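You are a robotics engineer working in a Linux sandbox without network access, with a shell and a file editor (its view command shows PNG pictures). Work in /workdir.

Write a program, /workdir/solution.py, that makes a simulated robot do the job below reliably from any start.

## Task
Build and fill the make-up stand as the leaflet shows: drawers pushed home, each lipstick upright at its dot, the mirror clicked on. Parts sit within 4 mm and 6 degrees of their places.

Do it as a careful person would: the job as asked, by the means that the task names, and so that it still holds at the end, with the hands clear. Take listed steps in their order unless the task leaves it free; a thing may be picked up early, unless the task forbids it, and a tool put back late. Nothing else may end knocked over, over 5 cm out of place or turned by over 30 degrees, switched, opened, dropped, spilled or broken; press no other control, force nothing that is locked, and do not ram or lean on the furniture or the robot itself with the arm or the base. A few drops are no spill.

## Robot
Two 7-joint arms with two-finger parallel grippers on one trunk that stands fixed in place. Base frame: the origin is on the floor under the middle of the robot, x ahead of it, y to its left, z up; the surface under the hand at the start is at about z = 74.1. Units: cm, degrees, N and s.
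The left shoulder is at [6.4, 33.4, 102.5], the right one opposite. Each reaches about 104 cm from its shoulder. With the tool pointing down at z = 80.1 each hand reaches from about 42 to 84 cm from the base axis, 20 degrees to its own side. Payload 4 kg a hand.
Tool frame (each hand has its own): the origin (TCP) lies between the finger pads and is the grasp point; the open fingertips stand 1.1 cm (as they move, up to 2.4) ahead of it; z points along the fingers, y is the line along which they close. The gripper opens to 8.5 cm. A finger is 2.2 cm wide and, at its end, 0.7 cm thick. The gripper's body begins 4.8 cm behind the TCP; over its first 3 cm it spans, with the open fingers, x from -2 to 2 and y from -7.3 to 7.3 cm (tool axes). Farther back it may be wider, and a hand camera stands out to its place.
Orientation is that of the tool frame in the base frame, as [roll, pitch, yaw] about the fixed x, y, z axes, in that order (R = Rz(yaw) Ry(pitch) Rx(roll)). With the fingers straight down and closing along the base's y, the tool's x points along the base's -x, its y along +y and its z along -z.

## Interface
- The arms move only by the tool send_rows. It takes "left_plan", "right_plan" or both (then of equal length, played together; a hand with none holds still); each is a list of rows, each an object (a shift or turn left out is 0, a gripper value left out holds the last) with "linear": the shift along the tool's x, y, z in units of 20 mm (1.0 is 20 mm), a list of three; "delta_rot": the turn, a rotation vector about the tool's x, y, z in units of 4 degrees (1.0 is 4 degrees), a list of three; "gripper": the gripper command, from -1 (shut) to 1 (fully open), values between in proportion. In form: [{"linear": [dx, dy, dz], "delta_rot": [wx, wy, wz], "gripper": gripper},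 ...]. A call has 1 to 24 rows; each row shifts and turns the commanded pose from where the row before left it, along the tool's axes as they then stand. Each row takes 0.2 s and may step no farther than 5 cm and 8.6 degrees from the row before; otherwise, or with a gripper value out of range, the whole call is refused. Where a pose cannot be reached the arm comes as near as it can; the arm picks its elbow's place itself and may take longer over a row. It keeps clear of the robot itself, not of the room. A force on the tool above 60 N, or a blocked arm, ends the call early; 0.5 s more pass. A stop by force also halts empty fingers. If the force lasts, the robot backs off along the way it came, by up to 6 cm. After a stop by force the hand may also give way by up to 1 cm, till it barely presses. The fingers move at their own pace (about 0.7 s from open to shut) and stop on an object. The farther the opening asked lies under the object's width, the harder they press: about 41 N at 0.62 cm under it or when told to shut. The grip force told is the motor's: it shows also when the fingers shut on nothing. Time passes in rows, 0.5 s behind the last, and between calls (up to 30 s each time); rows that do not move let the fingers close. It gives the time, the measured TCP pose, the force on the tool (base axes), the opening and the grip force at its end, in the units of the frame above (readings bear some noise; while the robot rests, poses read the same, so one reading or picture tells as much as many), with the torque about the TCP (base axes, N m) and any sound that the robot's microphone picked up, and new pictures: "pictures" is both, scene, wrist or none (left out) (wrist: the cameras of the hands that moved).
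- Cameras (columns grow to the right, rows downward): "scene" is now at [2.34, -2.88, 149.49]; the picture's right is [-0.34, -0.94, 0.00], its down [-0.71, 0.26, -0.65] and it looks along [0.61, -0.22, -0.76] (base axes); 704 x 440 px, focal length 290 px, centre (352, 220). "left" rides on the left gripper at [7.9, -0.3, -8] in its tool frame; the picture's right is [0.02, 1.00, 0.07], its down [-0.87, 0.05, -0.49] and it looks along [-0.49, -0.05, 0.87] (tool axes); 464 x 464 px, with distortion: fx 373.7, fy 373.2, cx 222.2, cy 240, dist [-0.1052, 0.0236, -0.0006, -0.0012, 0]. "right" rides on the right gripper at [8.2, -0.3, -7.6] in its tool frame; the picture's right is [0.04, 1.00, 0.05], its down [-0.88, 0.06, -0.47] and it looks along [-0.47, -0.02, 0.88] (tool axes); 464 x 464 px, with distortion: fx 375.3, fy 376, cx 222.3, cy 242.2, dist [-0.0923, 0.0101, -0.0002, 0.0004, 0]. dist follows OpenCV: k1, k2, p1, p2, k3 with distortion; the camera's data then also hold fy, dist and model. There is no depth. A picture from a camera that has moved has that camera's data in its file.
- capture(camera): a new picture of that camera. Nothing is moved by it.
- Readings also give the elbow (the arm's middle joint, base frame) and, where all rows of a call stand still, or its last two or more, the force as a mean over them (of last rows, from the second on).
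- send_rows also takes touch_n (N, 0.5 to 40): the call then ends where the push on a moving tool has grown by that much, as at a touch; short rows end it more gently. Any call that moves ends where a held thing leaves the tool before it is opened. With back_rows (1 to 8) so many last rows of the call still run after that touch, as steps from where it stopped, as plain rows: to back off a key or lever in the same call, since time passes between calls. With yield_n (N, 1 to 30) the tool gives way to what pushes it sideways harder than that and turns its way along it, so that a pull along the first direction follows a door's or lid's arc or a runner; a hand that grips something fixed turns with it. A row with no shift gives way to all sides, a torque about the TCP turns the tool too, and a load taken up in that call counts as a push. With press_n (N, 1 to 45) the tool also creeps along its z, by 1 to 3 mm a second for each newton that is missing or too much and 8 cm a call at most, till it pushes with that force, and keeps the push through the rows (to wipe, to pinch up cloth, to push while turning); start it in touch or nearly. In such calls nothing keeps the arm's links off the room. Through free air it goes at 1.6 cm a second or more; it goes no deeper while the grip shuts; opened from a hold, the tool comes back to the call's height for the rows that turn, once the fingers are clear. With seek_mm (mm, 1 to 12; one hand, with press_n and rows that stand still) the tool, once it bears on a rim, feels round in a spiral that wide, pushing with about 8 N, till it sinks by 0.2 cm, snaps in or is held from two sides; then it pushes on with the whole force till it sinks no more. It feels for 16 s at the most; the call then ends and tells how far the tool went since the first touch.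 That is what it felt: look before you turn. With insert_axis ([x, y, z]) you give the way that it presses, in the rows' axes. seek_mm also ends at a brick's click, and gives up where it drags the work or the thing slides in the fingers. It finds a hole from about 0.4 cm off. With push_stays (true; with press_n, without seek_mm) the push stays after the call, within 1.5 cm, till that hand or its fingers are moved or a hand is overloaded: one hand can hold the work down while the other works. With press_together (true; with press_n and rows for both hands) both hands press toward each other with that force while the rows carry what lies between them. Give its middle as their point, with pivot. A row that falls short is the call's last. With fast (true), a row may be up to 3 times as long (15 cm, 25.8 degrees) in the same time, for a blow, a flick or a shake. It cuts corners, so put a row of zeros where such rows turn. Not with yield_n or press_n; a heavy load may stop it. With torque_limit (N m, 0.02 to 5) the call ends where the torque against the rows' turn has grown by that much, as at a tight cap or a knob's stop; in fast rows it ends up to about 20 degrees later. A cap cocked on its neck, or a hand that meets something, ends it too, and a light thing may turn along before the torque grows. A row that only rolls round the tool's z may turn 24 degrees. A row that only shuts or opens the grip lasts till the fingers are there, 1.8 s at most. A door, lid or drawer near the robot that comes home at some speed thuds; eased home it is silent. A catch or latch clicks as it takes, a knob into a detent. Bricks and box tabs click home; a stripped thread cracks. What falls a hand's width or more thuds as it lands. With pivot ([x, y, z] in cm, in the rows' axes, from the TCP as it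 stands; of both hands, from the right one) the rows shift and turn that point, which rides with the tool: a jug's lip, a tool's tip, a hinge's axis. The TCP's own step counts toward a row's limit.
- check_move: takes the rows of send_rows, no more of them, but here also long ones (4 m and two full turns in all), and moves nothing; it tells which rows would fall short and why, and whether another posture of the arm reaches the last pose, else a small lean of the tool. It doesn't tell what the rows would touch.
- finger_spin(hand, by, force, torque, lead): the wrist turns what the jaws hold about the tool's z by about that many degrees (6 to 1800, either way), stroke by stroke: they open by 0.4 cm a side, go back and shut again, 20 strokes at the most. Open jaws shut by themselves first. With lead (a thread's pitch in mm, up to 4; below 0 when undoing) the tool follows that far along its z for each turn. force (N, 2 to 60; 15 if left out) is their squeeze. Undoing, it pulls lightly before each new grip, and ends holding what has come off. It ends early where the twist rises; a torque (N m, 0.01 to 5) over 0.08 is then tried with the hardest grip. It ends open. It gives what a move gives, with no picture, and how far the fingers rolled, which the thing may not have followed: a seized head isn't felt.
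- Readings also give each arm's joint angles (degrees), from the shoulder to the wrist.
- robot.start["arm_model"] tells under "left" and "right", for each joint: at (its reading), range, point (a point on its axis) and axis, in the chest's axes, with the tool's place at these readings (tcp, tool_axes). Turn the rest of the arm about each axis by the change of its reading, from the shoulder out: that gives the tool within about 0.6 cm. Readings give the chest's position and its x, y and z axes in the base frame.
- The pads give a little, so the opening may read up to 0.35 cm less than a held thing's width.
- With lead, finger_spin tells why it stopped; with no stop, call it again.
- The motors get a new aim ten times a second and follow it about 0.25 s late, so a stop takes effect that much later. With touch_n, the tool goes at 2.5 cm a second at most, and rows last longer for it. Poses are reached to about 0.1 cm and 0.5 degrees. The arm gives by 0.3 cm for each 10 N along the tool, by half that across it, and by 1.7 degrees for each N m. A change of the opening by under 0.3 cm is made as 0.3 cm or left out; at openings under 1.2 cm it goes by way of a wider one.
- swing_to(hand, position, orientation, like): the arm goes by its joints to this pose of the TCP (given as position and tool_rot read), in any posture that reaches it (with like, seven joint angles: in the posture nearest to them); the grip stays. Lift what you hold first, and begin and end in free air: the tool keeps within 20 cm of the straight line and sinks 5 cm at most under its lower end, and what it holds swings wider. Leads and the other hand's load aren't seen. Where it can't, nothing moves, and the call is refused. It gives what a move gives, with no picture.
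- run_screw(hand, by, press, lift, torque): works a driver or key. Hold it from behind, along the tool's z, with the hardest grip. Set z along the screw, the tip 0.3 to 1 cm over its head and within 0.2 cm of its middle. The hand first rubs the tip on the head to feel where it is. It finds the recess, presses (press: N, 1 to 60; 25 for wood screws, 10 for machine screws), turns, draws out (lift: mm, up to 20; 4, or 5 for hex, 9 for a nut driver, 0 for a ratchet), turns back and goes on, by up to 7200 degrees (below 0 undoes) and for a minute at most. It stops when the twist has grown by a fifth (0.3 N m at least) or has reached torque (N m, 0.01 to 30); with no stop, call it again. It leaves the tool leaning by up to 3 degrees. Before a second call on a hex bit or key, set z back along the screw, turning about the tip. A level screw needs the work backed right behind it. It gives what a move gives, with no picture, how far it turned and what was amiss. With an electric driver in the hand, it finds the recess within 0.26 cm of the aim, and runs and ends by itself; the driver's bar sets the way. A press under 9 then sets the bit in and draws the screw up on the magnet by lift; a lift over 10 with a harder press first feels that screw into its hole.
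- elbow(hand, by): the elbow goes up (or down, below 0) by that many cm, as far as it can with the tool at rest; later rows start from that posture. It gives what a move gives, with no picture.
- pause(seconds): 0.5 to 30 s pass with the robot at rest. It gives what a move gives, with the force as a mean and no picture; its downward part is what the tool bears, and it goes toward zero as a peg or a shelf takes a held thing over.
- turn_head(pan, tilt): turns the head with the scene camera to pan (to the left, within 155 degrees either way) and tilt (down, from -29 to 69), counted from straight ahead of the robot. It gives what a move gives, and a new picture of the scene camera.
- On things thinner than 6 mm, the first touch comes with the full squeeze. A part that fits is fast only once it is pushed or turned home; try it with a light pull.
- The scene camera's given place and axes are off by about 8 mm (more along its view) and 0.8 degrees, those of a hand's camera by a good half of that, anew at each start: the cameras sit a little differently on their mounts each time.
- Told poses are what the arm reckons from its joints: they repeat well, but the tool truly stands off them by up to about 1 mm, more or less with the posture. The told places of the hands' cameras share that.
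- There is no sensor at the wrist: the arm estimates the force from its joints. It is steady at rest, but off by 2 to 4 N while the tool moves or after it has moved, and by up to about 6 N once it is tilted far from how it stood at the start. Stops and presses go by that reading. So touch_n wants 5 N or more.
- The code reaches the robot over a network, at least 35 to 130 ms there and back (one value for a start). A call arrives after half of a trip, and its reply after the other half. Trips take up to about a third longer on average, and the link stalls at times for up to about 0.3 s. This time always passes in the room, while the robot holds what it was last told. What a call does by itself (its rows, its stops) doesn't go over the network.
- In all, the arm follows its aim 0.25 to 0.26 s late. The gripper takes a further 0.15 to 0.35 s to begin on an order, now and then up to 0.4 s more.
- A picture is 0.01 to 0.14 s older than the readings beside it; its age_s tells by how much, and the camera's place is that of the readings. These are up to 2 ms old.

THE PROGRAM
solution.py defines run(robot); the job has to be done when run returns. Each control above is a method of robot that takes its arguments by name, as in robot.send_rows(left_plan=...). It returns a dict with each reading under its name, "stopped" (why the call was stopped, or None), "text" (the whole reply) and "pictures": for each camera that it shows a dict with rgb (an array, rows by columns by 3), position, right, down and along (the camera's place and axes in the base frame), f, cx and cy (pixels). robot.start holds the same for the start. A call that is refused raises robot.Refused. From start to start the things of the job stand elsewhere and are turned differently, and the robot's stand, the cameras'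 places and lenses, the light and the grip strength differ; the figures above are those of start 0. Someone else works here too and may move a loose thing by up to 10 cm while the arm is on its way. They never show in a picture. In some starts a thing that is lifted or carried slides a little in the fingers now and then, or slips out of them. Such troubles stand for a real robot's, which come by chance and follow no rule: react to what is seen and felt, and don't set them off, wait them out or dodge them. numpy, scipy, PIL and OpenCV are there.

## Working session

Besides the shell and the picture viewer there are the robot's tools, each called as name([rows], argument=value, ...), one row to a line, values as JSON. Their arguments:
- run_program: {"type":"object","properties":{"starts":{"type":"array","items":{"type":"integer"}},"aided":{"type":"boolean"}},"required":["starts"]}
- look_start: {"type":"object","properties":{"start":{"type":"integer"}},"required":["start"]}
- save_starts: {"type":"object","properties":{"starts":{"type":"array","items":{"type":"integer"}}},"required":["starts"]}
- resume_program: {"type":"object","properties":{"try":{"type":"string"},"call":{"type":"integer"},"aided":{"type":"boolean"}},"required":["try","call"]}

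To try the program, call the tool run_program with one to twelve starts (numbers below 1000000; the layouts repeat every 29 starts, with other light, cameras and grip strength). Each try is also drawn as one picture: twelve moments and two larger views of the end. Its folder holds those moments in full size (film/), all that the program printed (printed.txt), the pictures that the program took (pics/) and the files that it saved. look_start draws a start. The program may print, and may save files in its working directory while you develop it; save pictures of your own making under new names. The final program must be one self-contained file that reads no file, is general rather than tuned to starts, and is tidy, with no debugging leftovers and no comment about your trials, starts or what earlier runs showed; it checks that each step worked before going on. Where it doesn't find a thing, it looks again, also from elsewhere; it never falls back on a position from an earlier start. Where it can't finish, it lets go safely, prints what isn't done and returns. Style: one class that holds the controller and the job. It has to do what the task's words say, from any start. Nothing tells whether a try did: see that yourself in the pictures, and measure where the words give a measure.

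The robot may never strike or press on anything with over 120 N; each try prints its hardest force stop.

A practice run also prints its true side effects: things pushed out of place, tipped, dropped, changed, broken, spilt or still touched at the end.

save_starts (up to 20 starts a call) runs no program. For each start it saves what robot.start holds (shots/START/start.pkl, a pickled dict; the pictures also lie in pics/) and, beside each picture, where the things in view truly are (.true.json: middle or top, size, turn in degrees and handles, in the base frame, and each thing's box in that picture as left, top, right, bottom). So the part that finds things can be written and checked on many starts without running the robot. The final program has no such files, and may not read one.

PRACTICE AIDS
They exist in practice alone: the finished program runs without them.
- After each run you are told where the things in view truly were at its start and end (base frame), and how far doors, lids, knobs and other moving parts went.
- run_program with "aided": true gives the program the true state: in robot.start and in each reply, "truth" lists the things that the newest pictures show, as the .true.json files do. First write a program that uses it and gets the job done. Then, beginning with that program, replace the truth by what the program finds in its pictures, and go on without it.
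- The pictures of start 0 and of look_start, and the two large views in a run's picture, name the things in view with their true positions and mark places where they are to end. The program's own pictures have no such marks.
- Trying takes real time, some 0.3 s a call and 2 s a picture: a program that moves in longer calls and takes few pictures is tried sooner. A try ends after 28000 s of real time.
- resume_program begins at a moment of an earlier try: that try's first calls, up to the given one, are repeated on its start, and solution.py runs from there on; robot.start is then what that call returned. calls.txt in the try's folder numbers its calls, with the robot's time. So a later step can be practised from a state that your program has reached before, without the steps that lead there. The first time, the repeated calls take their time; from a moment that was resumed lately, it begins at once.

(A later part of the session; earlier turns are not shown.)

```bash
cd /workdir && grep -h FINAL runs/074_start187/log.txt | cut -c200-; grep -h "PLACED mirror" runs/0[67]*/log.txt | awk '{gsub(/[\[\]]/,""); d=sqrt($5*$5+$6*$6); if (d>.22) print}' ; grep -h FINAL runs/0[67]*/log.txt | awk '{print $(NF-1)}' | sort -n | tail -12 | tr '\n' ' '; cat src/k_room.py
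```

```text
d 0.12 0 powd 0.07 0 post 0.07 2 mirr 0.17 1
808 1324s PLACED mirror -0.06 0.41 0.04 -2.13 -1.3 0.24
823 1615s PLACED mirror -0.03 0.24 0.19 -0.78 -0.41 0.44
778 1539s PLACED mirror -0.16 -0.42 -0.1 2.13 -1.48 0.42
0.14 0.14 0.16 0.17 0.17 0.18 0.18 0.19 0.21 0.21 0.24 0.29 
    # ------------------------------------------------------------ making room

    def floor_plan(self):
        """Points that cover, seen from above, the holders and each loose thing."""
        clouds = [(None, self.holders)] + [(item, apply(item.pose, item.shape.skin)) for item in self.loose()]
        return [(item, np.unique(np.round(points[:, :2] / .8) * .8, axis=0)) for item, points in clouds if len(points)]

    def in_the_way(self, floor_plan, frames, area, margin):
        """The things that come within the margin of an area of the stand, with the stand at any of the frames."""
        return [item for item, points in floor_plan if frames and plan_gaps(frames, points, area * self.scale).min() < margin]

    def reach_rating(self):
        """Returns a function that rates a pose of the stand by how hard the remaining work is to do there."""
        jobs = []  # for each, its choices: the tool's pose on the base at the end and on the way in, the costs to fetch and to pass on
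        for place in self.open_places():
            kind, parts, end, way_in = self.kinds[place.name], self.loose(place.name), place.on_base, shift(z=4)
            built = np.vstack([self.base.shape.skin] + [apply(other.on_base, self.kinds[other.name].shape.skin)
                                                        for other in excluding(self.places, [place]) if other.step <= place.step])
            if place.name == 'drawer':
                tools = [end @ push.frame for push in self.pushes if gap_to(hand_shape(0.), end @ push.frame, built, 1) > .4]
                jobs.append([(tool, shift(y=-6) @ tool, [0, 0], [0]) for tool in tools])
                end, way_in = end @ shift(y=-RELEASES[-1]), shift(y=RELEASES[-1] - DRAWN_OUT)
            usual = [grip for grip in kind.grips if grip.cost < 8 or place.name == 'deck']
            typical = {(tuple(grip.closing), round(grip.lean / 20), grip.flip): grip
                       for grip in sorted(usual, key=lambda grip: -grip.cost - abs(grip.lean) / 100)}
            jobs.append([])
            part, passing = parts[len(jobs) % len(parts)], [HANDOVER * (6 if place.name == 'deck' else 2)]
            efforts, ways = zip(*self.slides(part, self.obstacles(self.stand + [part])) if part.name == 'deck' else [(0, [part.pose])])
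            for grip in typical.values():
                take = [min([hold.cost + efforts[hold.place] for hold in self.holds(part, hand, np.array(ways)[:, -1], grip)],
                            default=100) for hand in SIDES]
                jobs[-1] += [(tool, way_in @ tool, take, passing) for tool in end @ kind.turns[::max(kind.symmetry // 8, 1)] @ grip.frame
                             if gap_to(hand_shape(round(grip.width + .5, 1)), tool, built, 1) > .15]
        ends, entries, takes, passings = map(np.array, zip(*sum(jobs, [])))
        firsts = np.cumsum([0] + [len(job) for job in jobs[:-1]])

        def rating(frame):
            puts = np.array([self.hold_costs(hand, frame @ np.vstack([ends, entries])).reshape(2, -1).max(0) for hand in SIDES]).T
            puts += puts ** 2 / 8
            direct = np.minimum.reduceat(takes + puts, firsts)
            passed = np.minimum.reduceat(takes + passings, firsts) + np.minimum.reduceat(puts, firsts)[:, ::-1]
            return np.minimum(np.minimum(direct, passed).min(1), 300).sum() / 2

        log('jobs', [len(job) for job in jobs])  #D
        return rating

    def plan_stand(self):
        """The way along which to slide the base to where both hands reach it well and the drawers have room in front."""
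        start, floor_plan, rating = levelled(self.base.pose, self.height), self.floor_plan(), self.reach_rating()
        corners = np.array([(x, y, 0) for x in FOOTPRINT[0] for y in FOOTPRINT[1]]) * self.scale
        staying = [(item, points) for item, points in floor_plan if not item or item.name not in (*PANELS, 'deck')]
        tall = np.vstack([points for item, points in staying if item and item.shape.high[2] > 7.5])
        options = []
        for x, y, angle in itertools.product(range(-30, 13, 3), range(-21, 22, 3), range(-165, 166, 15)):
            count, end = int(np.ceil(np.hypot(x, y) / 2 + abs(angle) / 8)), shift(x, y) @ start @ turn(Z, angle)
            inland = self.margins[cells_of(apply(end, corners))]
            if count and not inland.all():
                continue
            in_front = self.in_the_way(staying, [end], FORECOURT, 1.3)
            if not all(map(self.movable, in_front)):
                continue
            way = [shift(x * t, y * t) @ start @ turn(Z, angle * t) for t in np.linspace(0, 1, count + 1)]
            blockers = self.in_the_way(floor_plan, way[1:], FOOTPRINT, 1.3)
            handles = (way @ self.stand[-1].place.seat)[1:, :2, 3]
            if all(map(self.movable, blockers)) and (norm(handles[:, None] - tall, axis=2) > 7.5).all():
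                crowding = max(7 - plan_gaps([end], tall, FORECOURT * self.scale).min(), 0) ** 2 + np.maximum(5 - inland, 0).sum()
                clearing = 12 * len(set(map(id, in_front + blockers))) + 15 * sum(item.name == 'drawer' for item in blockers)
                options.append((clearing + 20 * (count > 0) + .7 * count + crowding, way))
        best = np.inf, [start]
        for effort, way in sorted(options, key=first_of)[:1200]:
            if effort + 30 < best[0]:
                best = min(best, (effort + rating(way[-1]), way), key=first_of)
        log('stand', len(options), 'stay', rating(start), 'best', best[0], rating(best[1][-1]), start, best[1][-1])  #D
        return best[1]

    def movable(self, item):
        return bool(item) and item.name.endswith(('lipstick', 'drawer')) and not item.stays

    def free_spots(self, item, fall, lane=()):
        """Poses of a thing, so tipped, on the free table, off the forecourt and the ways of stand and deck, and their costs."""
        others, stance = KDTree(np.vstack([points for other, points in self.floor_plan() if other is not item])), resting(item.shape, fall)
        outline, way = np.unique(np.round(apply(stance, item.shape.skin) * [1, 1, 0]), axis=0), [*lane, *(self.way or [self.base.pose])]
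        here, options = levelled(self.where(item), self.height), []
        angles = (0,) if self.kinds[item.name].symmetry == ROUND and fall[2, 2] > .9 else range(-180, 180, 45)
        for x, y in itertools.product(range(40, 96, 2), range(-60, 61, 2)):
            for angle in angles if others.query((x, y))[0] > 2.5 else ():
                spot = pose((x, y, self.height), here[:3, :3]) @ turn(Z, angle)
                points = apply(spot, outline)[:, :2]
                inland = self.margins[cells_of(points)].min()
                gap = inland > 1.5 and min(others.query(points)[0].min(), plan_gaps(way, points, FOOTPRINT * self.scale).min(),
                                           plan_gaps(way[-1:], points, FORECOURT * self.scale).min() + 3 * bool(item.hand))
                if gap > 1.8:
                    stretch = min(norm((spot[:3, 3] - shoulder(hand))[:2]) for hand in SIDES if item.hand != OTHER[hand])
                    options.append((spot @ stance, 30 / min(gap, 6) + .15 * apart(here, spot)[0] + .02 * abs(angle)
                                    + .6 * max(10 - inland, 0) + .5 * max(abs(stretch - 52) - 12, 0)))
        options = sorted(options, key=lambda option: option[1])[:240:1 + min(len(options) // 60, 3)]
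        return [spot for spot, _ in options], [cost for _, cost in options]

    def rests(self, item):
        """The turns with which a thing can rest on the table: standing, and else lying."""
        return [pose()] + [fall for fall in self.kinds[item.name].falls if abs(fall[2, 2]) < .1]

    def plan_aside(self, item, lane=()):
        """A plan to put a thing on a free spot; if there is none, the thing stays for good."""
        item.stays = True
        for fall in self.rests(item)[:1 if item.pose[2, 2] > .9 else None]:
            spots, costs = self.free_spots(item, fall, lane)
            plan = self.plan_carry(item, spots, lambda hold: costs[hold.place])
            if plan:
                log('ASIDE', item.name, plan.put.pose)  #D
                item.place, item.stays = None, False
                return plan
        raise RuntimeError(f'no hand can put the {item.name} aside')

    def set_down(self, item, put):
        hand = item.hand
        self.travel(hand, shift(z=HOVER + .5) @ put.pose @ inverse(item.pose))
        self.check_held(item)
        self.measure_in_hand(self.both_views(hand, item), item)
        if self.lower(item, shift(z=-.6) @ put.pose, .9, 6) < .3 and not self.state['stopped']:
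            raise RuntimeError(f'there is no table under the {item.name}')
        self.let_go(hand, put.opening)
        item.pose, item.sunk = put.pose, 0.

    def ways_out(self, item, points):
        """The level shifts that take a thing past the others to where the hands get at it better, each with its gain."""
        def merit(outline):
            stretch = min(norm(outline.mean(0) - shoulder(hand)[:2]) for hand in SIDES)
            inland = np.minimum(self.margins[cells_of(outline)], 5)
            return 6 * np.minimum(others.query(outline)[0], 5).mean() + 5 * inland.mean() - 1.5 * max(abs(stretch - 52) - 12, 0)

        others, here = KDTree(points[:, :2]), apply(item.pose, spread_out(item.shape.skin, 40))[:, :2]
        lengthwise = heading(item.pose[:, np.argmax(item.shape.high - item.shape.low)])
        for bearing in range(0, 360, 15):
            push = NUDGE * turn(Z, lengthwise + bearing)[:3, 0]
            gaps = [gap_to(item.shape, pose(share * push + .4 * Z) @ item.pose, points, .3) for share in np.linspace(0, 1.2, 16)]
            gain = merit(here + push[:2]) - merit(here)
            if min(gaps) > gaps[0] - .15 and gain > -3:
                yield push, gain

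    def ways_off(self, item):
        """The level shifts that take the stand away from a thing that lies beside it, each with its gain."""
        def merit(frame):
            stretch = max(abs(norm((frame[:3, 3] - shoulder(hand))[:2]) - 60) for hand in SIDES)
            return 6 * np.minimum(plan_gaps([frame], outline, FOOTPRINT * self.scale), 5).mean() - max(stretch - 5, 0)

        start, outline = levelled(self.base.pose, self.height), apply(item.pose, item.shape.skin)[:, :2]
        corners = .9 * self.base.shape.corners.reshape(-1, 3)
        for bearing in range(0, 360, 90):
            push = 1.4 * NUDGE * (start @ turn(Z, bearing))[:3, 0]
            way = [pose(share * push) @ start for share in (.4, 1)]
            gain = merit(way[-1]) - merit(start) - 8
            if gain > 0 and self.margins[cells_of(apply(way[-1], corners))].all() and not self.in_the_way(self.floor_plan(), way, FOOTPRINT, .5):
                yield push, gain

    def plan_nudge(self, item):
        """How to get a thing into the open: what to push, it or the stand, the hand, the first pose of its shut fingers and
        the shift; None if there is no way."""
        fingers, (x, y, z), options = hand_shape(0.), apply(item.pose, item.shape.centre), []
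        tips = [turn(X, lean) @ turn(Y, pitch) @ FINGERS_DOWN @ turn(Z, roll) @ shift(z=-fingertip(0))
                for lean, pitch, roll in itertools.product(range(-40, 41, 20), range(-40, 41, 20), range(0, 360, 90))]
        tips = [shift(z=-apply(tip, fingers.corners)[..., 2].min()) @ tip for tip in tips]
        pokes = [([item], (x, y, height), push, gain - 3 * (height - z)) for push, gain in self.ways_out(item, self.obstacles([item]))
                 for height in (max(z - .25, self.height + .15), apply(item.pose, item.shape.skin)[:, 2].max() - .45)]
        pokes += [(self.stand, self.base.pose[:3, 3] + height * Z, push, gain) for push, gain in self.ways_off(item) for height in (.5, 2.4)]
        for (moved, aim, push, gain), hand in itertools.product(pokes, SIDES):
            tools = pose(aim) @ turn(Z, heading(push)) @ tips
            options += [(cost - gain, moved, hand, tool, push) for cost, tool in zip(self.hold_costs(hand, tools), tools) if cost < np.inf]
        for _, moved, hand, tool, push in sorted(options, key=first_of):
            points, own = self.obstacles(moved), np.vstack([apply(part.pose, part.shape.skin) for part in moved])
            while min(gap_to(fingers, tool @ shift(z=-back), own, 1) for back in (0, 3)) < .8:
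                tool = pose(-.4 * unit(push)) @ tool
            way = np.array([pose(share * push) @ tool @ shift(z=-back) for share in np.linspace(0, 1, 6) for back in (0, 3)])
            catches = gap_to(fingers, pose(2.1 * unit(push) + .2 * Z) @ tool, own, 1) < 0
            upsets = moved is self.stand and gap_to(fingers, pose(1.8 * unit(push)) @ tool, own[own[:, 2] > tool[2, 3]], 1) < 0
            if (catches and not upsets and max(self.hold_costs(hand, way)) < 25
                    and all(self.clearance(fingers, [stop], points, 1) > .12 for stop in way)):
                log('NUDGE', moved[0].name, hand, _, tool, push)  #D
                return moved, hand, tool, push
        return None

    def nudge(self, moved, hand, tool, push):
        self.set_opening(hand, 0)
        self.travel(hand, tool @ shift(z=-STAND_OFF), [tool, pose(push) @ tool])
        lead = self.steer(hand, tool @ shift(z=-2), 2 * Z, .1)
        self.move(hand, tool @ lead, step=.4, touch_n=9)
        self.move(hand, pose(push) @ self.aims[hand], step=.4, touch_n=25 if moved is self.stand else 9)
        for item in moved:
            item.pose = pose((self.tool(hand) - tool)[:3, 3] * [.87, .87, 0]) @ item.pose
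        self.move(hand, pose(-.1 * push) @ self.aims[hand], pose(-.1 * push) @ self.aims[hand] @ shift(z=-STAND_OFF))

    def runs_into(self, way, points):
        gaps = plan_gaps(way, points, FOOTPRINT * self.scale).min(1)
        return gaps.min() < min(gaps[0], 1.8)

    def slides(self, deck, points):
        """The ways along which the deck can slide over the table past the points, straight or first sideways, each with its cost."""
        start, corners = levelled(deck.pose, deck.pose[2, 3]), deck.shape.corners.reshape(-1, 3)
        points = np.unique(np.round(2 * points[:, :2]) / 2, axis=0)
        for x, y, angle, bend in itertools.product(range(-18, 1, 3), range(-18, 19, 3), range(-60, 61, 15), (0, 2)):
            way = [shift(x * t ** (1 + bend), y * t) @ start @ turn(Z, angle * t) for t in np.linspace(0, 1, 9)]
            inland = [self.margins[cells_of(apply(end, corners))].min() for end in (start, way[-1])]
            if inland[1] >= min(inland[0], 2) and not self.runs_into(way, points):
                yield .2 * np.hypot(x, y) + .04 * abs(angle) + bend, way

    def plan_pull(self, deck, limit):
        """A hold by which to slide the deck to where one hand can carry it by its middle, with its way and what stands in
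        that way; None if this costs more than the limit. Held off its middle, the deck may swing down in the fingers."""
        def along_the_way(hold):
            tools = hold.way @ hold.grip.frame
            worst = self.hold_costs(hold.hand, tools).max()
            return worst if worst < 25 and self.clearance(hand_shape(WIDE_OPEN - 2), tools, points, 1.5) > 1 else np.inf

        offered, options = self.kinds['deck'].grips, []
        middles = np.array([grip.frame for grip in offered if norm(grip.point[:2]) < 1])
        puts = {hand: self.hold_costs(hand, seat_of(deck.place) @ middles) for hand in SIDES}
        small = [(item, outline) for item, outline in self.floor_plan() if self.movable(item)]
        for effort, way in self.slides(deck, self.obstacles([deck] + [item for item, _ in small])):
            cost = effort + min((self.hold_costs(hand, way[-1] @ middles) + puts[hand]).min() for hand in SIDES)
            if cost < 30:
                blockers = [item for item, outline in small if self.runs_into(way, outline)]
                options.append((cost + 15 * len(blockers), way, blockers))
        holds = sorted((hold for hand in SIDES for grip in offered for hold in self.holds(deck, hand, [deck.pose], grip)),
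                       key=lambda hold: hold.cost)
        for cost, way, blockers in sorted(options, key=first_of):
            if cost > limit or np.allclose(way[0], way[-1]):
                break
            points = self.obstacles([deck] + blockers)
            best = self.best_hold(deck, [Record(**vars(hold), way=way, blockers=blockers) for hold in holds], points, extra=along_the_way)
            if best:
                log('PULL', cost, [b.name[:5] for b in blockers], difference(way[0], way[-1]), best.hand, best.grip.point, best.grip.lean, best.cost)  #D
                return best
        return None

    def pull(self, deck, hold):
        self.plan.take = hold
        if self.arm_gap(hold.hand, hold.way @ hold.grip.frame) < 5:
            self.park(OTHER[hold.hand])
        if self.approach(deck, hold):
            self.grasp(deck, hold)
            self.move(hold.hand, *hold.way @ inverse(hold.way[0]) @ self.aims[hold.hand], step=.5, touch_n=15)
            self.let_go(hold.hand, hold.opening)

    def plan_drag(self):
        """The hold on an upright by which the base can be slid farthest along its way, or None."""
        points, best = self.obstacles(self.stand), None
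        frames = np.array(self.way) @ inverse(self.base.pose)
        for upright, hand, grip in itertools.product(self.stand[1:], SIDES, self.kinds['upright'].grips):
            for hold in self.holds(upright, hand, [upright.pose], grip) if grip.point[2] == DEEP_GRIP and abs(grip.lean) < 45 else ():
                tools = frames @ hold.pose @ grip.frame
                costs, rolls = self.hold_costs(hand, tools), np.unwrap(posture(hand, tools)[:, 6], period=360)
                free = [self.clearance(hand_shape(3.), [tool], points, 1) > .5 for tool in tools]
                hold.count = np.argmin(np.r_[(costs < 14) & (abs(rolls) < 180) & free, False])
                hold.cost += 10 * (len(frames) - hold.count) + costs[:hold.count].max(initial=0)
                if hold.count > 1 and (not best or hold.cost < best.cost):
                    best, hold.opening, hold.part = hold, 3., upright
        return best

    def drag(self, hold):
        """Slides the base by an upright that sits in it, as far along its way as one grip goes.
        If the upright comes out of its slot, it stays in the hand to be put in again."""
        log('DRAG', hold.hand, hold.grip.lean, hold.count, len(self.way))  #D
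        part, hand, way = hold.part, hold.hand, self.way
        self.approach(part, hold)
        self.grasp(part, hold)
        self.take_out(part)
        self.plan, self.way = Record(part=part, take=hold, put=hold, failures=0), None
        tools, start = list(np.array(way[:hold.count]) @ inverse(self.base.pose) @ self.aims[hand]), self.tool(hand)
        if self.arm_gap(hand, tools) < 5:
            self.park(OTHER[hand])
        self.play({hand: [nudged(first, difference(first, second) * t) for first, second in zip(tools, tools[1:])
                          for t in (.25, .5, .75, 1)]}, touch_n=20)
        self.shift_stand(levelled(self.tool(hand) @ inverse(start) @ self.base.pose, self.height) @ inverse(self.base.pose))
        self.measure_at_stand(self.both_views(hand, self.base), [part], [self.in_hand_spread(part)], 3)
        if self.seated(part):
            self.let_go(hand, hold.opening)
            self.put_in(part)
        else:
            self.move(hand, shift(z=3) @ self.aims[hand], step=.8)
        if apart(self.base.pose, way[hold.count - 1])[0] < 1.5:
            self.way = way[hold.count - 1:]
```

run_program(starts=[197,198,201,202,203,204,205,206])

```text
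start 197: the program ran to its end; ended at 1199 s after 719 calls; force stops 0; side effects: none; picture: runs/075_start197/film.png
truly, at the start (base frame, cm): make-up stand base middle [70.6, -3.5, 74.0], turned 88.0 degrees; upright panel middle [75.2, 38.7, 77.1], turned 84.0 degrees; upright panel middle [74.8, 35.0, 77.1], turned 84.0 degrees; upright panel middle [74.4, 31.3, 77.1], turned 84.0 degrees; white back panel middle [74.9, 41.0, 76.7], turned 174.0 degrees; pink drawer middle [57.8, 17.4, 75.9], turned -106.0 degrees; pink drawer middle [78.8, 17.6, 75.9], turned -102.0 degrees; top deck middle [82.9, -34.1, 75.0], turned -82.0 degrees; ruby lipstick middle [66.8, -30.1, 76.7], turned -83.0 degrees; rose lipstick middle [57.2, -14.2, 76.7], turned 103.0 degrees; coral lipstick middle [70.1, -34.6, 76.7], turned 67.0 degrees; plum lipstick middle [53.9, -19.5, 76.7], turned -173.0 degrees; cocoa lipstick middle [61.2, -43.6, 76.7], turned -30.0 degrees; onyx lipstick middle [63.7, -57.9, 76.7], turned -138.0 degrees; black powder brush middle [53.9, -24.0, 79.9], turned -60.0 degrees; teal shadow brush middle [53.9, -28.2, 79.2], turned 35.0 degrees
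truly, at the end (base frame, cm): make-up stand base middle [61.7, -4.0, 74.0], turned -167.0 degrees; upright panel middle [72.4, -1.6, 77.3], turned 13.0 degrees; upright panel middle [51.1, -6.7, 77.3], turned -166.0 degrees; upright panel middle [61.8, -4.2, 77.3], turned -166.0 degrees; white back panel middle [63.1, -10.0, 76.9], turned -167.0 degrees; pink drawer middle [56.3, -4.7, 77.2], turned -167.0 degrees; pink drawer middle [66.9, -2.1, 77.2], turned -166.0 degrees; top deck middle [61.9, -4.6, 81.7], turned -167.0 degrees; ruby lipstick middle [70.0, -2.4, 84.5], turned -70.0 degrees; rose lipstick middle [66.7, -3.2, 84.5], turned 11.0 degrees; coral lipstick middle [63.5, -3.9, 84.5], turned 95.0 degrees; plum lipstick middle [60.2, -4.7, 84.5], turned 111.0 degrees; cocoa lipstick middle [56.9, -5.5, 84.5], turned -32.0 degrees; onyx lipstick middle [53.8, -6.3, 84.5], turned -80.0 degrees; black powder brush middle [53.9, -11.0, 87.1], turned -32.0 degrees; teal shadow brush middle [68.0, -7.7, 86.3], turned 3.0 degrees
The stand is built and filled.
calls 719 real 1303

start 198: the program ran to its end; ended at 1252 s after 714 calls; force stops 0; side effects: none; picture: runs/075_start198/film.png
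truly, at the start (base frame, cm): make-up stand base middle [54.5, 14.9, 74.1], turned -175.0 degrees; upright panel middle [58.2, 58.5, 77.2], turned 120.0 degrees; upright panel middle [62.2, 54.8, 77.2], turned 123.0 degrees; upright panel middle [64.2, 51.7, 77.2], turned 123.0 degrees; white back panel middle [58.2, 61.1, 76.8], turned -147.0 degrees; pink drawer middle [46.1, 31.0, 76.0], turned -102.0 degrees; pink drawer middle [62.6, 33.0, 76.0], turned -72.0 degrees; top deck middle [78.7, -13.7, 75.1], turned 90.0 degrees; ruby lipstick middle [62.8, -33.6, 76.7], turned 159.0 degrees; rose lipstick middle [60.8, -3.3, 76.7], turned -72.0 degrees; coral lipstick middle [66.8, -28.5, 76.7], turned -25.0 degrees; plum lipstick middle [53.8, -3.8, 76.7], turned -46.0 degrees; cocoa lipstick middle [62.5, -16.7, 76.7], turned 137.0 degrees; onyx lipstick middle [60.6, -21.5, 76.7], turned 111.0 degrees; black powder brush middle [45.3, -3.6, 80.0], turned 77.0 degrees; teal shadow brush middle [45.8, -7.7, 79.2], turned -153.0 degrees
truly, at the end (base frame, cm): make-up stand base middle [54.4, 14.9, 74.1], turned -175.0 degrees; upright panel middle [65.3, 15.8, 77.4], turned 5.0 degrees; upright panel middle [43.6, 13.8, 77.4], turned 6.0 degrees; upright panel middle [54.4, 14.8, 77.4], turned 6.0 degrees; pink drawer middle [49.0, 15.1, 77.2], turned -175.0 degrees; pink drawer middle [59.8, 16.1, 77.2], turned -175.0 degrees; top deck middle [54.5, 14.4, 81.8], turned -174.0 degrees; ruby lipstick middle [62.8, 15.6, 84.6], turned -163.0 degrees; rose lipstick middle [59.5, 15.2, 84.6], turned -50.0 degrees; coral lipstick middle [56.1, 14.9, 84.6], turned 11.0 degrees; plum lipstick middle [52.8, 14.5, 84.6], turned -71.0 degrees; cocoa lipstick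 middle [49.5, 14.2, 84.6], turned 142.0 degrees; onyx lipstick middle [46.2, 13.9, 84.6], turned 132.0 degrees; black powder brush middle [64.1, 10.9, 87.1], turned 38.0 degrees; teal shadow brush middle [60.1, 10.5, 86.4], turned -131.0 degrees; teal shadow brush middle [49.8, 9.5, 86.4], turned 35.0 degrees
The stand is built and filled.
calls 714 real 1270

start 201: the program ran to its end; ended at 1281 s after 770 calls; force stops 0; side effects: none; picture: runs/075_start201/film.png
truly, at the start (base frame, cm): make-up stand base middle [70.6, 3.9, 73.7], turned 58.0 degrees; upright panel middle [66.4, 45.5, 76.9], turned 85.0 degrees; upright panel middle [66.1, 41.7, 76.9], turned 86.0 degrees; upright panel middle [65.7, 38.0, 76.9], turned 85.0 degrees; white back panel middle [66.7, 49.2, 76.5], turned 175.0 degrees; pink drawer middle [54.7, 25.4, 75.6], turned -82.0 degrees; pink drawer middle [71.6, 25.7, 75.6], turned -92.0 degrees; top deck middle [85.7, -23.0, 74.8], turned -70.0 degrees; ruby lipstick middle [71.5, -36.1, 76.4], turned -127.0 degrees; rose lipstick middle [63.5, -30.2, 76.4], turned 160.0 degrees; coral lipstick middle [62.6, -20.9, 76.4], turned -34.0 degrees; plum lipstick middle [66.9, -26.3, 76.4], turned -29.0 degrees; cocoa lipstick middle [63.7, -16.3, 76.4], turned -95.0 degrees; onyx lipstick middle [74.7, -27.8, 76.4], turned -49.0 degrees; black powder brush middle [51.7, -19.3, 79.7], turned -54.0 degrees; teal shadow brush middle [53.4, -23.2, 79.0], turned -65.0 degrees
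truly, at the end (base frame, cm): make-up stand base middle [55.5, 1.0, 73.7], turned -76.0 degrees; upright panel middle [55.6, 1.0, 77.1], turned -75.0 degrees; upright panel middle [52.9, 11.8, 77.1], turned -76.0 degrees; upright panel middle [58.3, -9.8, 77.1], turned -75.0 degrees; white back panel middle [61.5, 2.5, 76.6], turned 104.0 degrees; pink drawer middle [56.2, -4.6, 76.9], turned -76.0 degrees; pink drawer middle [53.5, 6.2, 76.9], turned -76.0 degrees; top deck middle [56.0, 1.1, 81.6], turned -76.0 degrees; ruby lipstick middle [53.6, 9.3, 84.4], turned -87.0 degrees; rose lipstick middle [54.5, 6.0, 84.4], turned -111.0 degrees; coral lipstick middle [55.3, 2.6, 84.4], turned 10.0 degrees; plum lipstick middle [56.1, -0.7, 84.4], turned -16.0 degrees; cocoa lipstick middle [56.9, -4.0, 84.4], turned -82.0 degrees; onyx lipstick middle [57.7, -7.3, 84.4], turned -36.0 degrees; black powder brush middle [62.6, -7.0, 87.0], turned 104.0 degrees; teal shadow brush middle [59.1, 7.3, 86.2], turned -111.0 degrees
The stand is built and filled.
calls 770 real 1331

start 202: the program ran to its end; ended at 1237 s after 750 calls; force stops 0; side effects: none; picture: runs/075_start202/film.png
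truly, at the start (base frame, cm): make-up stand base middle [49.0, 12.6, 75.5], turned -154.0 degrees; upright panel middle [57.7, 55.8, 78.7], turned 117.0 degrees; upright panel middle [58.5, 53.6, 78.7], turned 120.0 degrees; upright panel middle [61.2, 49.1, 78.7], turned 117.0 degrees; white back panel middle [55.9, 59.2, 78.3], turned -153.0 degrees; pink drawer middle [43.8, 26.3, 77.4], turned 111.0 degrees; pink drawer middle [68.6, 29.9, 77.4], turned -102.0 degrees; top deck middle [84.1, -2.9, 76.5], turned -113.0 degrees; ruby lipstick middle [66.7, -13.5, 78.2], turned 18.0 degrees; rose lipstick middle [54.7, -30.4, 78.2], turned 101.0 degrees; coral lipstick middle [59.8, -15.3, 78.2], turned -146.0 degrees; plum lipstick middle [63.2, -18.3, 78.2], turned -5.0 degrees; cocoa lipstick middle [58.0, -43.2, 78.2], turned -93.0 degrees; onyx lipstick middle [62.6, -3.9, 78.2], turned -34.0 degrees; black powder brush middle [49.1, -1.3, 81.5], turned -49.0 degrees; teal shadow brush middle [49.3, -5.6, 80.8], turned 149.0 degrees
truly, at the end (base frame, cm): make-up stand base middle [48.9, 12.5, 75.5], turned -154.0 degrees; upright panel middle [59.1, 17.3, 78.9], turned 26.0 degrees; upright panel middle [49.0, 12.4, 78.9], turned 26.0 degrees; upright panel middle [38.9, 7.5, 78.9], turned 26.0 degrees; pink drawer middle [53.7, 15.5, 78.7], turned -154.0 degrees; pink drawer middle [43.6, 10.6, 78.7], turned -154.0 degrees; top deck middle [49.2, 12.1, 83.4], turned -154.0 degrees; ruby lipstick middle [56.6, 16.1, 86.3], turned 29.0 degrees; rose lipstick middle [53.6, 14.6, 86.3], turned 112.0 degrees; coral lipstick middle [50.6, 13.1, 86.3], turned -136.0 degrees; plum lipstick middle [47.4, 11.6, 86.3], turned -9.0 degrees; cocoa lipstick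 middle [44.4, 10.1, 86.3], turned -66.0 degrees; onyx lipstick middle [41.3, 8.5, 86.3], turned -8.0 degrees; black powder brush middle [59.7, 12.1, 88.8], turned -37.0 degrees; teal shadow brush middle [55.9, 10.2, 88.1], turned 160.0 degrees; teal shadow brush middle [46.3, 5.6, 88.1], turned 46.0 degrees
The stand is built and filled.
calls 750 real 1311

start 203: the program ran to its end; ended at 1323 s after 800 calls; force stops 0; side effects: none; picture: runs/075_start203/film.png
truly, at the start (base frame, cm): make-up stand base middle [65.2, -16.5, 74.8], turned 160.0 degrees; upright panel middle [72.3, 28.7, 78.0], turned 129.0 degrees; upright panel middle [75.9, 25.0, 78.0], turned 129.0 degrees; upright panel middle [78.3, 22.0, 78.0], turned 129.0 degrees; white back panel middle [71.1, 31.0, 77.6], turned -141.0 degrees; pink drawer middle [50.4, 5.2, 76.7], turned -121.0 degrees; pink drawer middle [72.1, 2.3, 76.7], turned -85.0 degrees; top deck middle [69.4, -49.9, 75.9], turned -76.0 degrees; ruby lipstick middle [36.5, -54.4, 77.5], turned 29.0 degrees; rose lipstick middle [53.4, -45.1, 77.5], turned 79.0 degrees; coral lipstick middle [61.9, -28.7, 77.5], turned 40.0 degrees; plum lipstick middle [49.6, -62.4, 77.5], turned -172.0 degrees; cocoa lipstick middle [45.1, -27.3, 77.5], turned -4.0 degrees; onyx lipstick middle [41.9, -23.6, 77.5], turned -83.0 degrees; black powder brush middle [44.7, -36.0, 80.9], turned 147.0 degrees; teal shadow brush middle [44.5, -40.3, 80.1], turned 172.0 degrees
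truly, at the end (base frame, cm): make-up stand base middle [53.2, -13.7, 74.8], turned -172.0 degrees; upright panel middle [64.5, -12.2, 78.2], turned 8.0 degrees; upright panel middle [42.1, -15.5, 78.2], turned 9.0 degrees; upright panel middle [53.3, -13.8, 78.2], turned 9.0 degrees; pink drawer middle [58.8, -12.2, 78.1], turned -172.0 degrees; pink drawer middle [47.6, -13.8, 78.1], turned -172.0 degrees; top deck middle [53.3, -14.2, 82.8], turned -172.0 degrees; ruby lipstick middle [61.9, -12.7, 85.7], turned 98.0 degrees; rose lipstick middle [58.5, -13.2, 85.7], turned 88.0 degrees; coral lipstick middle [55.1, -13.7, 85.7], turned 49.0 degrees; plum lipstick middle [51.6, -14.1, 85.7], turned -28.0 degrees; cocoa lipstick middle [48.2, -14.7, 85.7], turned 4.0 degrees; onyx lipstick middle [44.8, -15.1, 85.7], turned -10.0 degrees; black powder brush middle [44.5, -20.1, 88.3], turned 20.0 degrees; teal shadow brush middle [59.3, -18.0, 87.5], turned 135.0 degrees; teal shadow brush middle [48.7, -19.5, 87.5], turned 10.0 degrees
Mishap: stopped in row 1 (right hand): the held thing left the tool.
The stand is built and filled.
calls 800 real 1370

start 204: the program ran to its end; ended at 1439 s after 811 calls; force stops 0; side effects: none; picture: runs/075_start204/film.png
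truly, at the start (base frame, cm): make-up stand base middle [69.8, -5.7, 74.9], turned -92.0 degrees; upright panel middle [64.9, 32.9, 78.2], turned 95.0 degrees; upright panel middle [65.2, 29.0, 78.2], turned 95.0 degrees; upright panel middle [65.6, 25.0, 78.2], turned 95.0 degrees; white back panel middle [64.5, 36.8, 77.8], turned -175.0 degrees; pink drawer middle [52.1, 0.7, 76.9], turned -50.0 degrees; pink drawer middle [71.2, 16.4, 76.9], turned -94.0 degrees; top deck middle [83.6, -39.2, 76.0], turned -69.0 degrees; ruby lipstick middle [54.0, -24.8, 77.8], turned -98.0 degrees; rose lipstick middle [62.4, -23.1, 77.8], turned 103.0 degrees; coral lipstick middle [67.6, -47.4, 77.8], turned -131.0 degrees; plum lipstick middle [60.4, -46.2, 77.8], turned -131.0 degrees; cocoa lipstick middle [54.3, -13.8, 77.8], turned -64.0 degrees; onyx lipstick middle [59.5, -32.4, 77.8], turned -111.0 degrees; black powder brush middle [48.7, -26.3, 81.2], turned -79.0 degrees; teal shadow brush middle [49.9, -30.5, 80.4], turned 128.0 degrees
truly, at the end (base frame, cm): make-up stand base middle [61.2, -5.9, 74.9], turned -91.0 degrees; upright panel middle [61.5, 5.7, 78.4], turned 89.0 degrees; upright panel middle [61.3, -5.9, 78.4], turned 90.0 degrees; upright panel middle [61.2, -17.4, 78.4], turned 90.0 degrees; pink drawer middle [60.4, -11.6, 78.3], turned -91.0 degrees; pink drawer middle [60.6, 0.0, 78.3], turned -91.0 degrees; top deck middle [61.7, -5.9, 83.1], turned -91.0 degrees; ruby lipstick middle [61.6, 3.0, 86.1], turned -40.0 degrees; rose lipstick middle [61.6, -0.6, 86.1], turned 132.0 degrees; coral lipstick middle [61.5, -4.0, 86.1], turned -87.0 degrees; plum lipstick middle [61.5, -7.6, 86.1], turned -72.0 degrees; cocoa lipstick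 middle [61.4, -11.1, 86.1], turned -66.0 degrees; onyx lipstick middle [61.4, -14.7, 86.1], turned -97.0 degrees; black powder brush middle [66.4, -15.7, 88.7], turned 115.0 degrees; teal shadow brush middle [66.6, -0.5, 87.9], turned 67.0 degrees; teal shadow brush middle [66.4, -11.4, 87.9], turned 27.0 degrees
The stand is built and filled.
calls 811 real 1452

start 205: the program ran to its end; ended at 1247 s after 721 calls; force stops 0; side effects: none; picture: runs/075_start205/film.png
truly, at the start (base frame, cm): make-up stand base middle [64.9, 18.9, 74.8], turned -78.0 degrees; upright panel middle [58.9, 63.1, 78.1], turned 136.0 degrees; upright panel middle [63.3, 59.7, 78.1], turned 135.0 degrees; upright panel middle [65.5, 58.9, 78.1], turned 136.0 degrees; white back panel middle [57.7, 65.2, 77.7], turned -135.0 degrees; pink drawer middle [45.2, 29.3, 76.8], turned -168.0 degrees; pink drawer middle [66.6, 42.2, 76.8], turned 101.0 degrees; top deck middle [85.3, -8.7, 75.9], turned -178.0 degrees; ruby lipstick middle [61.4, -8.5, 77.7], turned -128.0 degrees; rose lipstick middle [57.6, -25.6, 77.7], turned 74.0 degrees; coral lipstick middle [70.4, -21.4, 77.7], turned 24.0 degrees; plum lipstick middle [66.2, 3.3, 77.7], turned -41.0 degrees; cocoa lipstick middle [63.3, -15.7, 77.7], turned -98.0 degrees; onyx lipstick middle [65.4, -7.2, 77.7], turned -97.0 degrees; black powder brush middle [48.5, -0.1, 81.1], turned 77.0 degrees; teal shadow brush middle [49.3, -4.4, 80.3], turned -79.0 degrees
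truly, at the end (base frame, cm): make-up stand base middle [62.2, 18.3, 74.8], turned -91.0 degrees; upright panel middle [62.5, 29.8, 78.3], turned 89.0 degrees; upright panel middle [62.3, 18.3, 78.3], turned 90.0 degrees; upright panel middle [62.1, 6.7, 78.3], turned 90.0 degrees; pink drawer middle [61.4, 12.5, 78.2], turned -91.0 degrees; pink drawer middle [61.6, 24.0, 78.2], turned -91.0 degrees; top deck middle [62.7, 18.3, 83.0], turned -91.0 degrees; ruby lipstick middle [62.6, 27.0, 86.0], turned -99.0 degrees; rose lipstick middle [62.6, 23.5, 86.0], turned -167.0 degrees; coral lipstick middle [62.4, 20.1, 86.0], turned 9.0 degrees; plum lipstick middle [62.5, 16.6, 86.0], turned -42.0 degrees; cocoa lipstick middle [62.4, 13.0, 86.0], turned -55.0 degrees; onyx lipstick middle [62.4, 9.5, 86.0], turned -98.0 degrees; black powder brush middle [67.6, 28.0, 88.6], turned 106.0 degrees; teal shadow brush middle [67.4, 12.7, 87.8], turned -125.0 degrees; teal shadow brush middle [67.6, 23.7, 87.8], turned 72.0 degrees
The stand is built and filled.
calls 721 real 1323

start 206: the program ran to its end; ended at 1229 s after 749 calls; force stops 0; side effects: none; picture: runs/075_start206/film.png
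truly, at the start (base frame, cm): make-up stand base middle [72.0, 0.0, 74.8], turned -87.0 degrees; upright panel middle [75.0, 46.1, 78.0], turned 78.0 degrees; upright panel middle [74.1, 42.4, 78.0], turned 78.0 degrees; upright panel middle [73.3, 38.6, 78.0], turned 78.0 degrees; white back panel middle [75.8, 49.9, 77.6], turned 168.0 degrees; pink drawer middle [53.3, 7.8, 76.7], turned -66.0 degrees; pink drawer middle [71.8, 25.9, 76.7], turned -13.0 degrees; top deck middle [74.5, -37.0, 75.9], turned 76.0 degrees; ruby lipstick middle [56.8, -6.8, 77.5], turned -132.0 degrees; rose lipstick middle [63.1, -18.2, 77.5], turned -139.0 degrees; coral lipstick middle [63.8, -32.8, 77.5], turned 57.0 degrees; plum lipstick middle [62.1, -44.4, 77.5], turned 23.0 degrees; cocoa lipstick middle [56.8, -16.6, 77.5], turned -79.0 degrees; onyx lipstick middle [60.2, -30.4, 77.5], turned -50.0 degrees; black powder brush middle [51.6, -12.1, 80.9], turned -61.0 degrees; teal shadow brush middle [49.0, -31.1, 80.1], turned -165.0 degrees
truly, at the end (base frame, cm): make-up stand base middle [57.3, 6.1, 74.8], turned -101.0 degrees; upright panel middle [55.3, -5.0, 78.2], turned 80.0 degrees; upright panel middle [57.4, 6.1, 78.2], turned 80.0 degrees; upright panel middle [59.5, 17.2, 78.2], turned 79.0 degrees; pink drawer middle [55.6, 0.7, 78.1], turned -101.0 degrees; pink drawer middle [57.7, 11.8, 78.1], turned -101.0 degrees; top deck middle [57.8, 6.0, 82.7], turned -101.0 degrees; ruby lipstick middle [59.1, 14.6, 85.7], turned -99.0 degrees; rose lipstick middle [58.5, 11.2, 85.7], turned -121.0 degrees; coral lipstick middle [57.8, 7.8, 85.7], turned 105.0 degrees; plum lipstick middle [57.2, 4.4, 85.7], turned 73.0 degrees; cocoa lipstick middle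 [56.6, 1.1, 85.7], turned -15.0 degrees; onyx lipstick middle [55.9, -2.4, 85.7], turned -16.0 degrees; black powder brush middle [64.1, 14.6, 88.3], turned -145.0 degrees; teal shadow brush middle [61.3, -0.1, 87.5], turned -160.0 degrees; teal shadow brush middle [63.3, 10.4, 87.5], turned -115.0 degrees
The stand is built and filled.
calls 749 real 1314
```

```bash
cd /workdir; cat build.py; python build.py final; sed -n '1,/^def shoulder/p' solution.py; cat src/b_shape.py
```

```text
import glob,sys,re
src=''.join(open(f).read() for f in sorted(glob.glob('/workdir/src/[a-y]_*.py')) if 't_mot' not in f)
if 'final' in sys.argv:
    src=''.join(l for l in src.splitlines(True) if not l.rstrip().endswith('#D'))+'\n\ndef run(robot):\n    StandBuilder(robot).run()\n'
else:
    entry=(sys.argv[1:] or ['run'])[0]
    src+=open('/workdir/src/z_log.py').read()+(open('/workdir/extra.py').read() if entry!='run' else '')+f'''

def run(robot):
    LOG.file = open('log.txt', 'w'); LOG.t0 = time.time()
    if robot.start.get('time_s', 1) > 0:
        builder = StandBuilder.__new__(StandBuilder); path = min(open('/workdir/resume.txt').read().split(), key=lambda f: abs(pickle.load(open(f, 'rb'))['state']['time_s'] - robot.start['time_s']))
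        builder.__dict__.update(pickle.load(open(path, 'rb')), robot=Recorder(robot), troubles=(RuntimeError, LookupError, ValueError, robot.Refused)); log('resumed', path)
        LOG.calls = int(path.split('_')[-1][:-4]) if 'state_' in path else 0
    else:
        builder = StandBuilder(Recorder(robot))
    try:
        builder.{entry}()
    except Exception:
        log(traceback.format_exc()); print(traceback.format_exc()[-120:])
    print('calls', LOG.calls, 'real', round(time.time() - LOG.t0))
'''
open('/workdir/solution.py','w').write(src); compile(src,'solution.py','exec'); print(len(src.splitlines()),'lines')
2529 lines
"""Builds and fills the make-up stand. Lengths are in cm, angles in degrees, poses are 4 x 4 matrices."""
import contextlib
import functools
import heapq
import itertools
from types import SimpleNamespace as Record

import cv2
import numpy as np
from scipy.optimize import linear_sum_assignment
from scipy.spatial import ConvexHull, KDTree
from scipy.spatial.transform import Rotation

# ---------------------------------------------------------------- poses

X, Y, Z = np.eye(3)
norm = np.linalg.norm


def pose(place=(0, 0, 0), axes=np.eye(3)):
    result = np.eye(4)
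    result[:3, :3], result[:3, 3] = axes, place
    return result


def shift(x=0., y=0., z=0.):
    return pose((x, y, z))


def turn(axis, angle=1.):
    return pose(axes=cv2.Rodrigues(np.radians(angle) * np.asarray(axis, float))[0])


def inverse(frame):
    return pose(-frame[:3, 3] @ frame[:3, :3], frame[:3, :3].T)


def apply(frame, points):
    return np.asarray(points) @ frame[:3, :3].T + frame[:3, 3]


def rotation_vector(frame):
    return Rotation.from_matrix(frame[:3, :3]).as_rotvec(degrees=True)


def nudged(frame, step):
    """The frame shifted by step[:3] and turned by step[3:6], in its own axes."""
    return frame @ pose(step[:3]) @ turn(step[3:6])


def difference(start, end):
    """The step for which nudged(start, step) is end."""
    between = inverse(start) @ end
    return np.r_[between[:3, 3], rotation_vector(between)]


def apart(first, second):
    """Distance and angle between two poses."""
    step = difference(first, second)
    return norm(step[:3]), norm(step[3:])


def levelled(frame, z):
    return shift(frame[0, 3], frame[1, 3], z) @ turn(Z, heading(frame[:, 0]))


def unit(vectors):
    return vectors / np.maximum(norm(vectors, axis=-1, keepdims=True), 1e-9)


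def wrapped(angle, period=360.):
    return (angle + period / 2) % period - period / 2


def heading(vector):
    return np.degrees(np.arctan2(vector[1], vector[0]))


def angle_between(first, second):
    return np.degrees(np.arctan2(norm(np.cross(first, second)), np.dot(first, second)))


def aligning(start, end):
    """The smallest turn that takes one direction into another."""
    return turn(unit(np.cross(start, end)), angle_between(start, end))


# ---------------------------------------------------------------- arms

SIDES = {'left': 1, 'right': -1}
OTHER = {'left': 'right', 'right': 'left'}
UPPER_ARM, FOREARM, WRIST_TO_TCP = 42.08, 31.44, 30.95
REACH = 95.  # over the table, from under a shoulder
FINGERS_DOWN = turn(X, 180)


def shoulder(hand):


# ---------------------------------------------------------------- shapes
# A shape is made of solids (boxes and rods), which block the hand and the view, and of the edges that a camera sees.

EDGE_STEP, SKIN_STEP = .35, .6


def spaced(low, high, step):
    return np.linspace(low, high, int((high - low) / step + .87) + 1)


def line(start, end, faces=((0, 0, 0), (0, 0, 0)), step=EDGE_STEP):
    """A straight edge; faces holds the normals of the faces that meet there, times their widths."""
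    start, end = np.array(start, float), np.array(end, float)
    count = int(norm(end - start) / step + .37) or 1
    return [('edge', np.r_[start + t * (end - start), unit(end - start), faces[0], faces[1], 0])
            for t in (np.arange(count) + .7) / (count + .4)]


def ring(centre, radius, axes=(X, Y)):
    count = int(10 + 9 * radius + .37)
    angles = np.arange(count) * 2 * np.pi / count
    return [('edge', np.r_[centre + radius * (c * axes[0] + s * axes[1]), c * axes[1] - s * axes[0], np.zeros(7)])
            for c, s in zip(np.cos(angles), np.sin(angles))]


def rim(x, y, z, half_x, half_y):
    corners = [(x + a * half_x, y + b * half_y, z) for a, b in ((-1, -1), (1, -1), (1, 1), (-1, 1), (-1, -1))]
    return sum((line(*pair) for pair in zip(corners, corners[1:])), [])


def flanks(x, y, heights, radii):
    """The outline of a round upright body, which lies wherever the camera's rays graze it."""
    return [('edge', np.r_[x, y, z, Z, np.zeros(6), side * radius])
            for z, radius in np.broadcast(heights, radii) for side in (-1, 1)]


def box(xs, ys, zs, colour, edged=True):
    """A box between limits; a single number means plus and minus that much."""
    limits = np.array([(-span, span) if np.isscalar(span) else sorted(span) for span in (xs, ys, zs)], float)
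    centre, half = limits.mean(1), np.ptp(limits, axis=1) / 2
    items = [('solid', pose(centre), half, False, colour)]
    for axis, a, b in itertools.product(range(3) if edged else (), (-1, 1), (-1, 1)):
        along, first, second = np.roll(np.eye(3), -axis, 0) * [[1], [a], [b]]
        middle = centre + (first + second) * half
        items += line(middle - along * half, middle + along * half,
                      (first * 2 * abs(second @ half), second * 2 * abs(first @ half)))
    return items


def rod(x, y, zs, radius, colour, edged=True):
    items = [('solid', shift(x, y, np.mean(zs)), np.array([radius, radius, np.ptp(zs) / 2]), True, colour)]
    return items + (flanks(x, y, spaced(zs[0] + .25, zs[1] - .25, EDGE_STEP), radius) if edged else [])


def skin_of(half, is_round):
    """Points on a solid's surface, each with its normal."""
    rows = []
    if is_round:
        for radius in spaced(0, half[0], SKIN_STEP):
            for angle in spaced(0, 2 * np.pi, SKIN_STEP / max(radius, .1))[1:]:
                out = np.array([np.cos(angle), np.sin(angle), 0])
                if radius < half[0]:
                    rows += [np.r_[radius * out + side * half[2] * Z, side * Z] for side in (-1, 1)]
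                else:
                    rows += [np.r_[radius * out + z * Z, out] for z in spaced(-half[2], half[2], SKIN_STEP)]
        return np.array(rows)
    grid = np.stack(np.meshgrid(*[spaced(-h, h, min(SKIN_STEP, h)) for h in half]), -1).reshape(-1, 3)
    outside = abs(grid) > half - 1e-6
    grid, outside = grid[outside.any(1)], outside[outside.any(1)]
    return np.c_[grid, np.eye(3)[(outside / half).argmax(1)] * np.sign(grid)]


def shape(items, skin=True):
    frames, halves, rounds, colours = map(np.array, zip(*[item[1:] for item in items if item[0] == 'solid']))
    edges = np.array([item[1] for item in items if item[0] == 'edge']).reshape(-1, 13)
    result = Record(frames=frames, halves=halves, rounds=rounds, points=edges[:, :3], tangents=edges[:, 3:6],
                    faces=edges[:, 6:12].reshape(-1, 2, 3), radii=edges[:, 12])
    octagon = np.array([(np.cos(angle), np.sin(angle), z) for angle in np.arange(8) * np.pi / 4 for z in (-1, 1)])
    result.corners = np.array([apply(frame, half * (octagon if is_round else octagon.round()))
                               for frame, half, is_round in zip(frames, halves, rounds)])
    result.low, result.high = result.corners.min((0, 1)), result.corners.max((0, 1))
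    result.centre, result.radius = (result.low + result.high) / 2, norm(result.high - result.low) / 2
    if skin:
        skins = [skin_of(*solid) for solid in zip(result.halves, rounds)]
        points = np.vstack([apply(frame, rows[:, :3]) for frame, rows in zip(frames, skins)])
        normals = np.vstack([rows[:, 3:] @ frame[:3, :3].T for frame, rows in zip(frames, skins)])
        bare = distance_to(result, points + .05 * normals) > .02
        result.skin, result.normals = points[bare], normals[bare]
        result.colours = np.repeat(colours, [len(rows) for rows in skins])[bare]
    return result


def rescale(body, factor):
    body.radius *= factor
    for lengths in (body.frames[:, :3, 3], body.halves, body.points, body.radii, body.low, body.high, body.centre,
                    body.corners, body.skin):
        lengths *= factor


def in_solids(body, points):
    return (points[None] - body.frames[:, None, :3, 3]) @ body.frames[:, :3, :3]


def distance_to(body, points):
    """Signed distance from points in a shape's frame to its solids."""
    local = in_solids(body, points)
    over = abs(local) - body.halves[:, None]
    rods = body.rounds
    over[rods, :, 0] = np.hypot(local[rods, :, 0], local[rods, :, 1]) - body.halves[rods, None, 0]
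    over[rods, :, 1] = -99
    a, b, c = over.transpose(2, 0, 1)
    outside = np.sqrt(np.maximum(a, 0) ** 2 + np.maximum(b, 0) ** 2 + np.maximum(c, 0) ** 2)
    return (outside + np.minimum(np.maximum(np.maximum(a, b), c), 0)).min(0)


def hidden_by(body, eye, points, grow):
    """Which points a shape hides from an eye, all in the shape's frame."""
    start = in_solids(body, eye[None])
    ray = in_solids(body, points) - start + 1e-9
    half = body.halves[:, None] + grow
    first, second = (-half - start) / ray, (half - start) / ray
    enter, leave = np.minimum(first, second), np.maximum(first, second)
    rods = body.rounds
    a, b = (ray[rods, :, :2] ** 2).sum(2), (ray[rods, :, :2] * start[rods, :, :2]).sum(2)
    root = np.sqrt(np.maximum(b * b - a * ((start[rods, :, :2] ** 2).sum(2) - half[rods, :, 0] ** 2), 0))
    enter[rods, :, :2], leave[rods, :, :2] = ((-b - root) / a)[..., None], ((-b + root) / a)[..., None]
    return (np.maximum(enter.max(2), 3 / norm(points - eye, axis=1)) < np.minimum(leave.min(2), 1)).any(0)


def gap_to(body, frame, points, enough):
    """The distance from a placed shape to the nearest of the points, counted up to what is enough."""
    local = (points - frame[:3, 3]) @ frame[:3, :3]
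    for axis in range(3):
        local = local[abs(local[:, axis] - body.centre[axis]) < body.high[axis] - body.centre[axis] + enough]
    return distance_to(body, local).min(initial=enough)


def plan_gaps(frames, points, area):
    """The distances, seen from above, from a rectangle at each of the frames to each of the points."""
    frames = np.asarray(frames)
    local = (points - frames[:, None, :2, 3]) @ frames[:, :2, :2]
    return np.hypot(*(np.maximum(abs(local[..., i] - (low + high) / 2) - (high - low) / 2, 0) for i, (low, high) in enumerate(area)))


def first_of(entry):
    return entry[0]


def excluding(items, others):
    return [item for item in items if all(item is not other for other in others)]


def thing(name, body, frame=None, hand=None):
    """A shape at a pose; the pose is in the tool frame while a hand carries it."""
    return Record(name=name, shape=body, pose=frame, hand=hand, sunk=0., stays=False, place=None)
```

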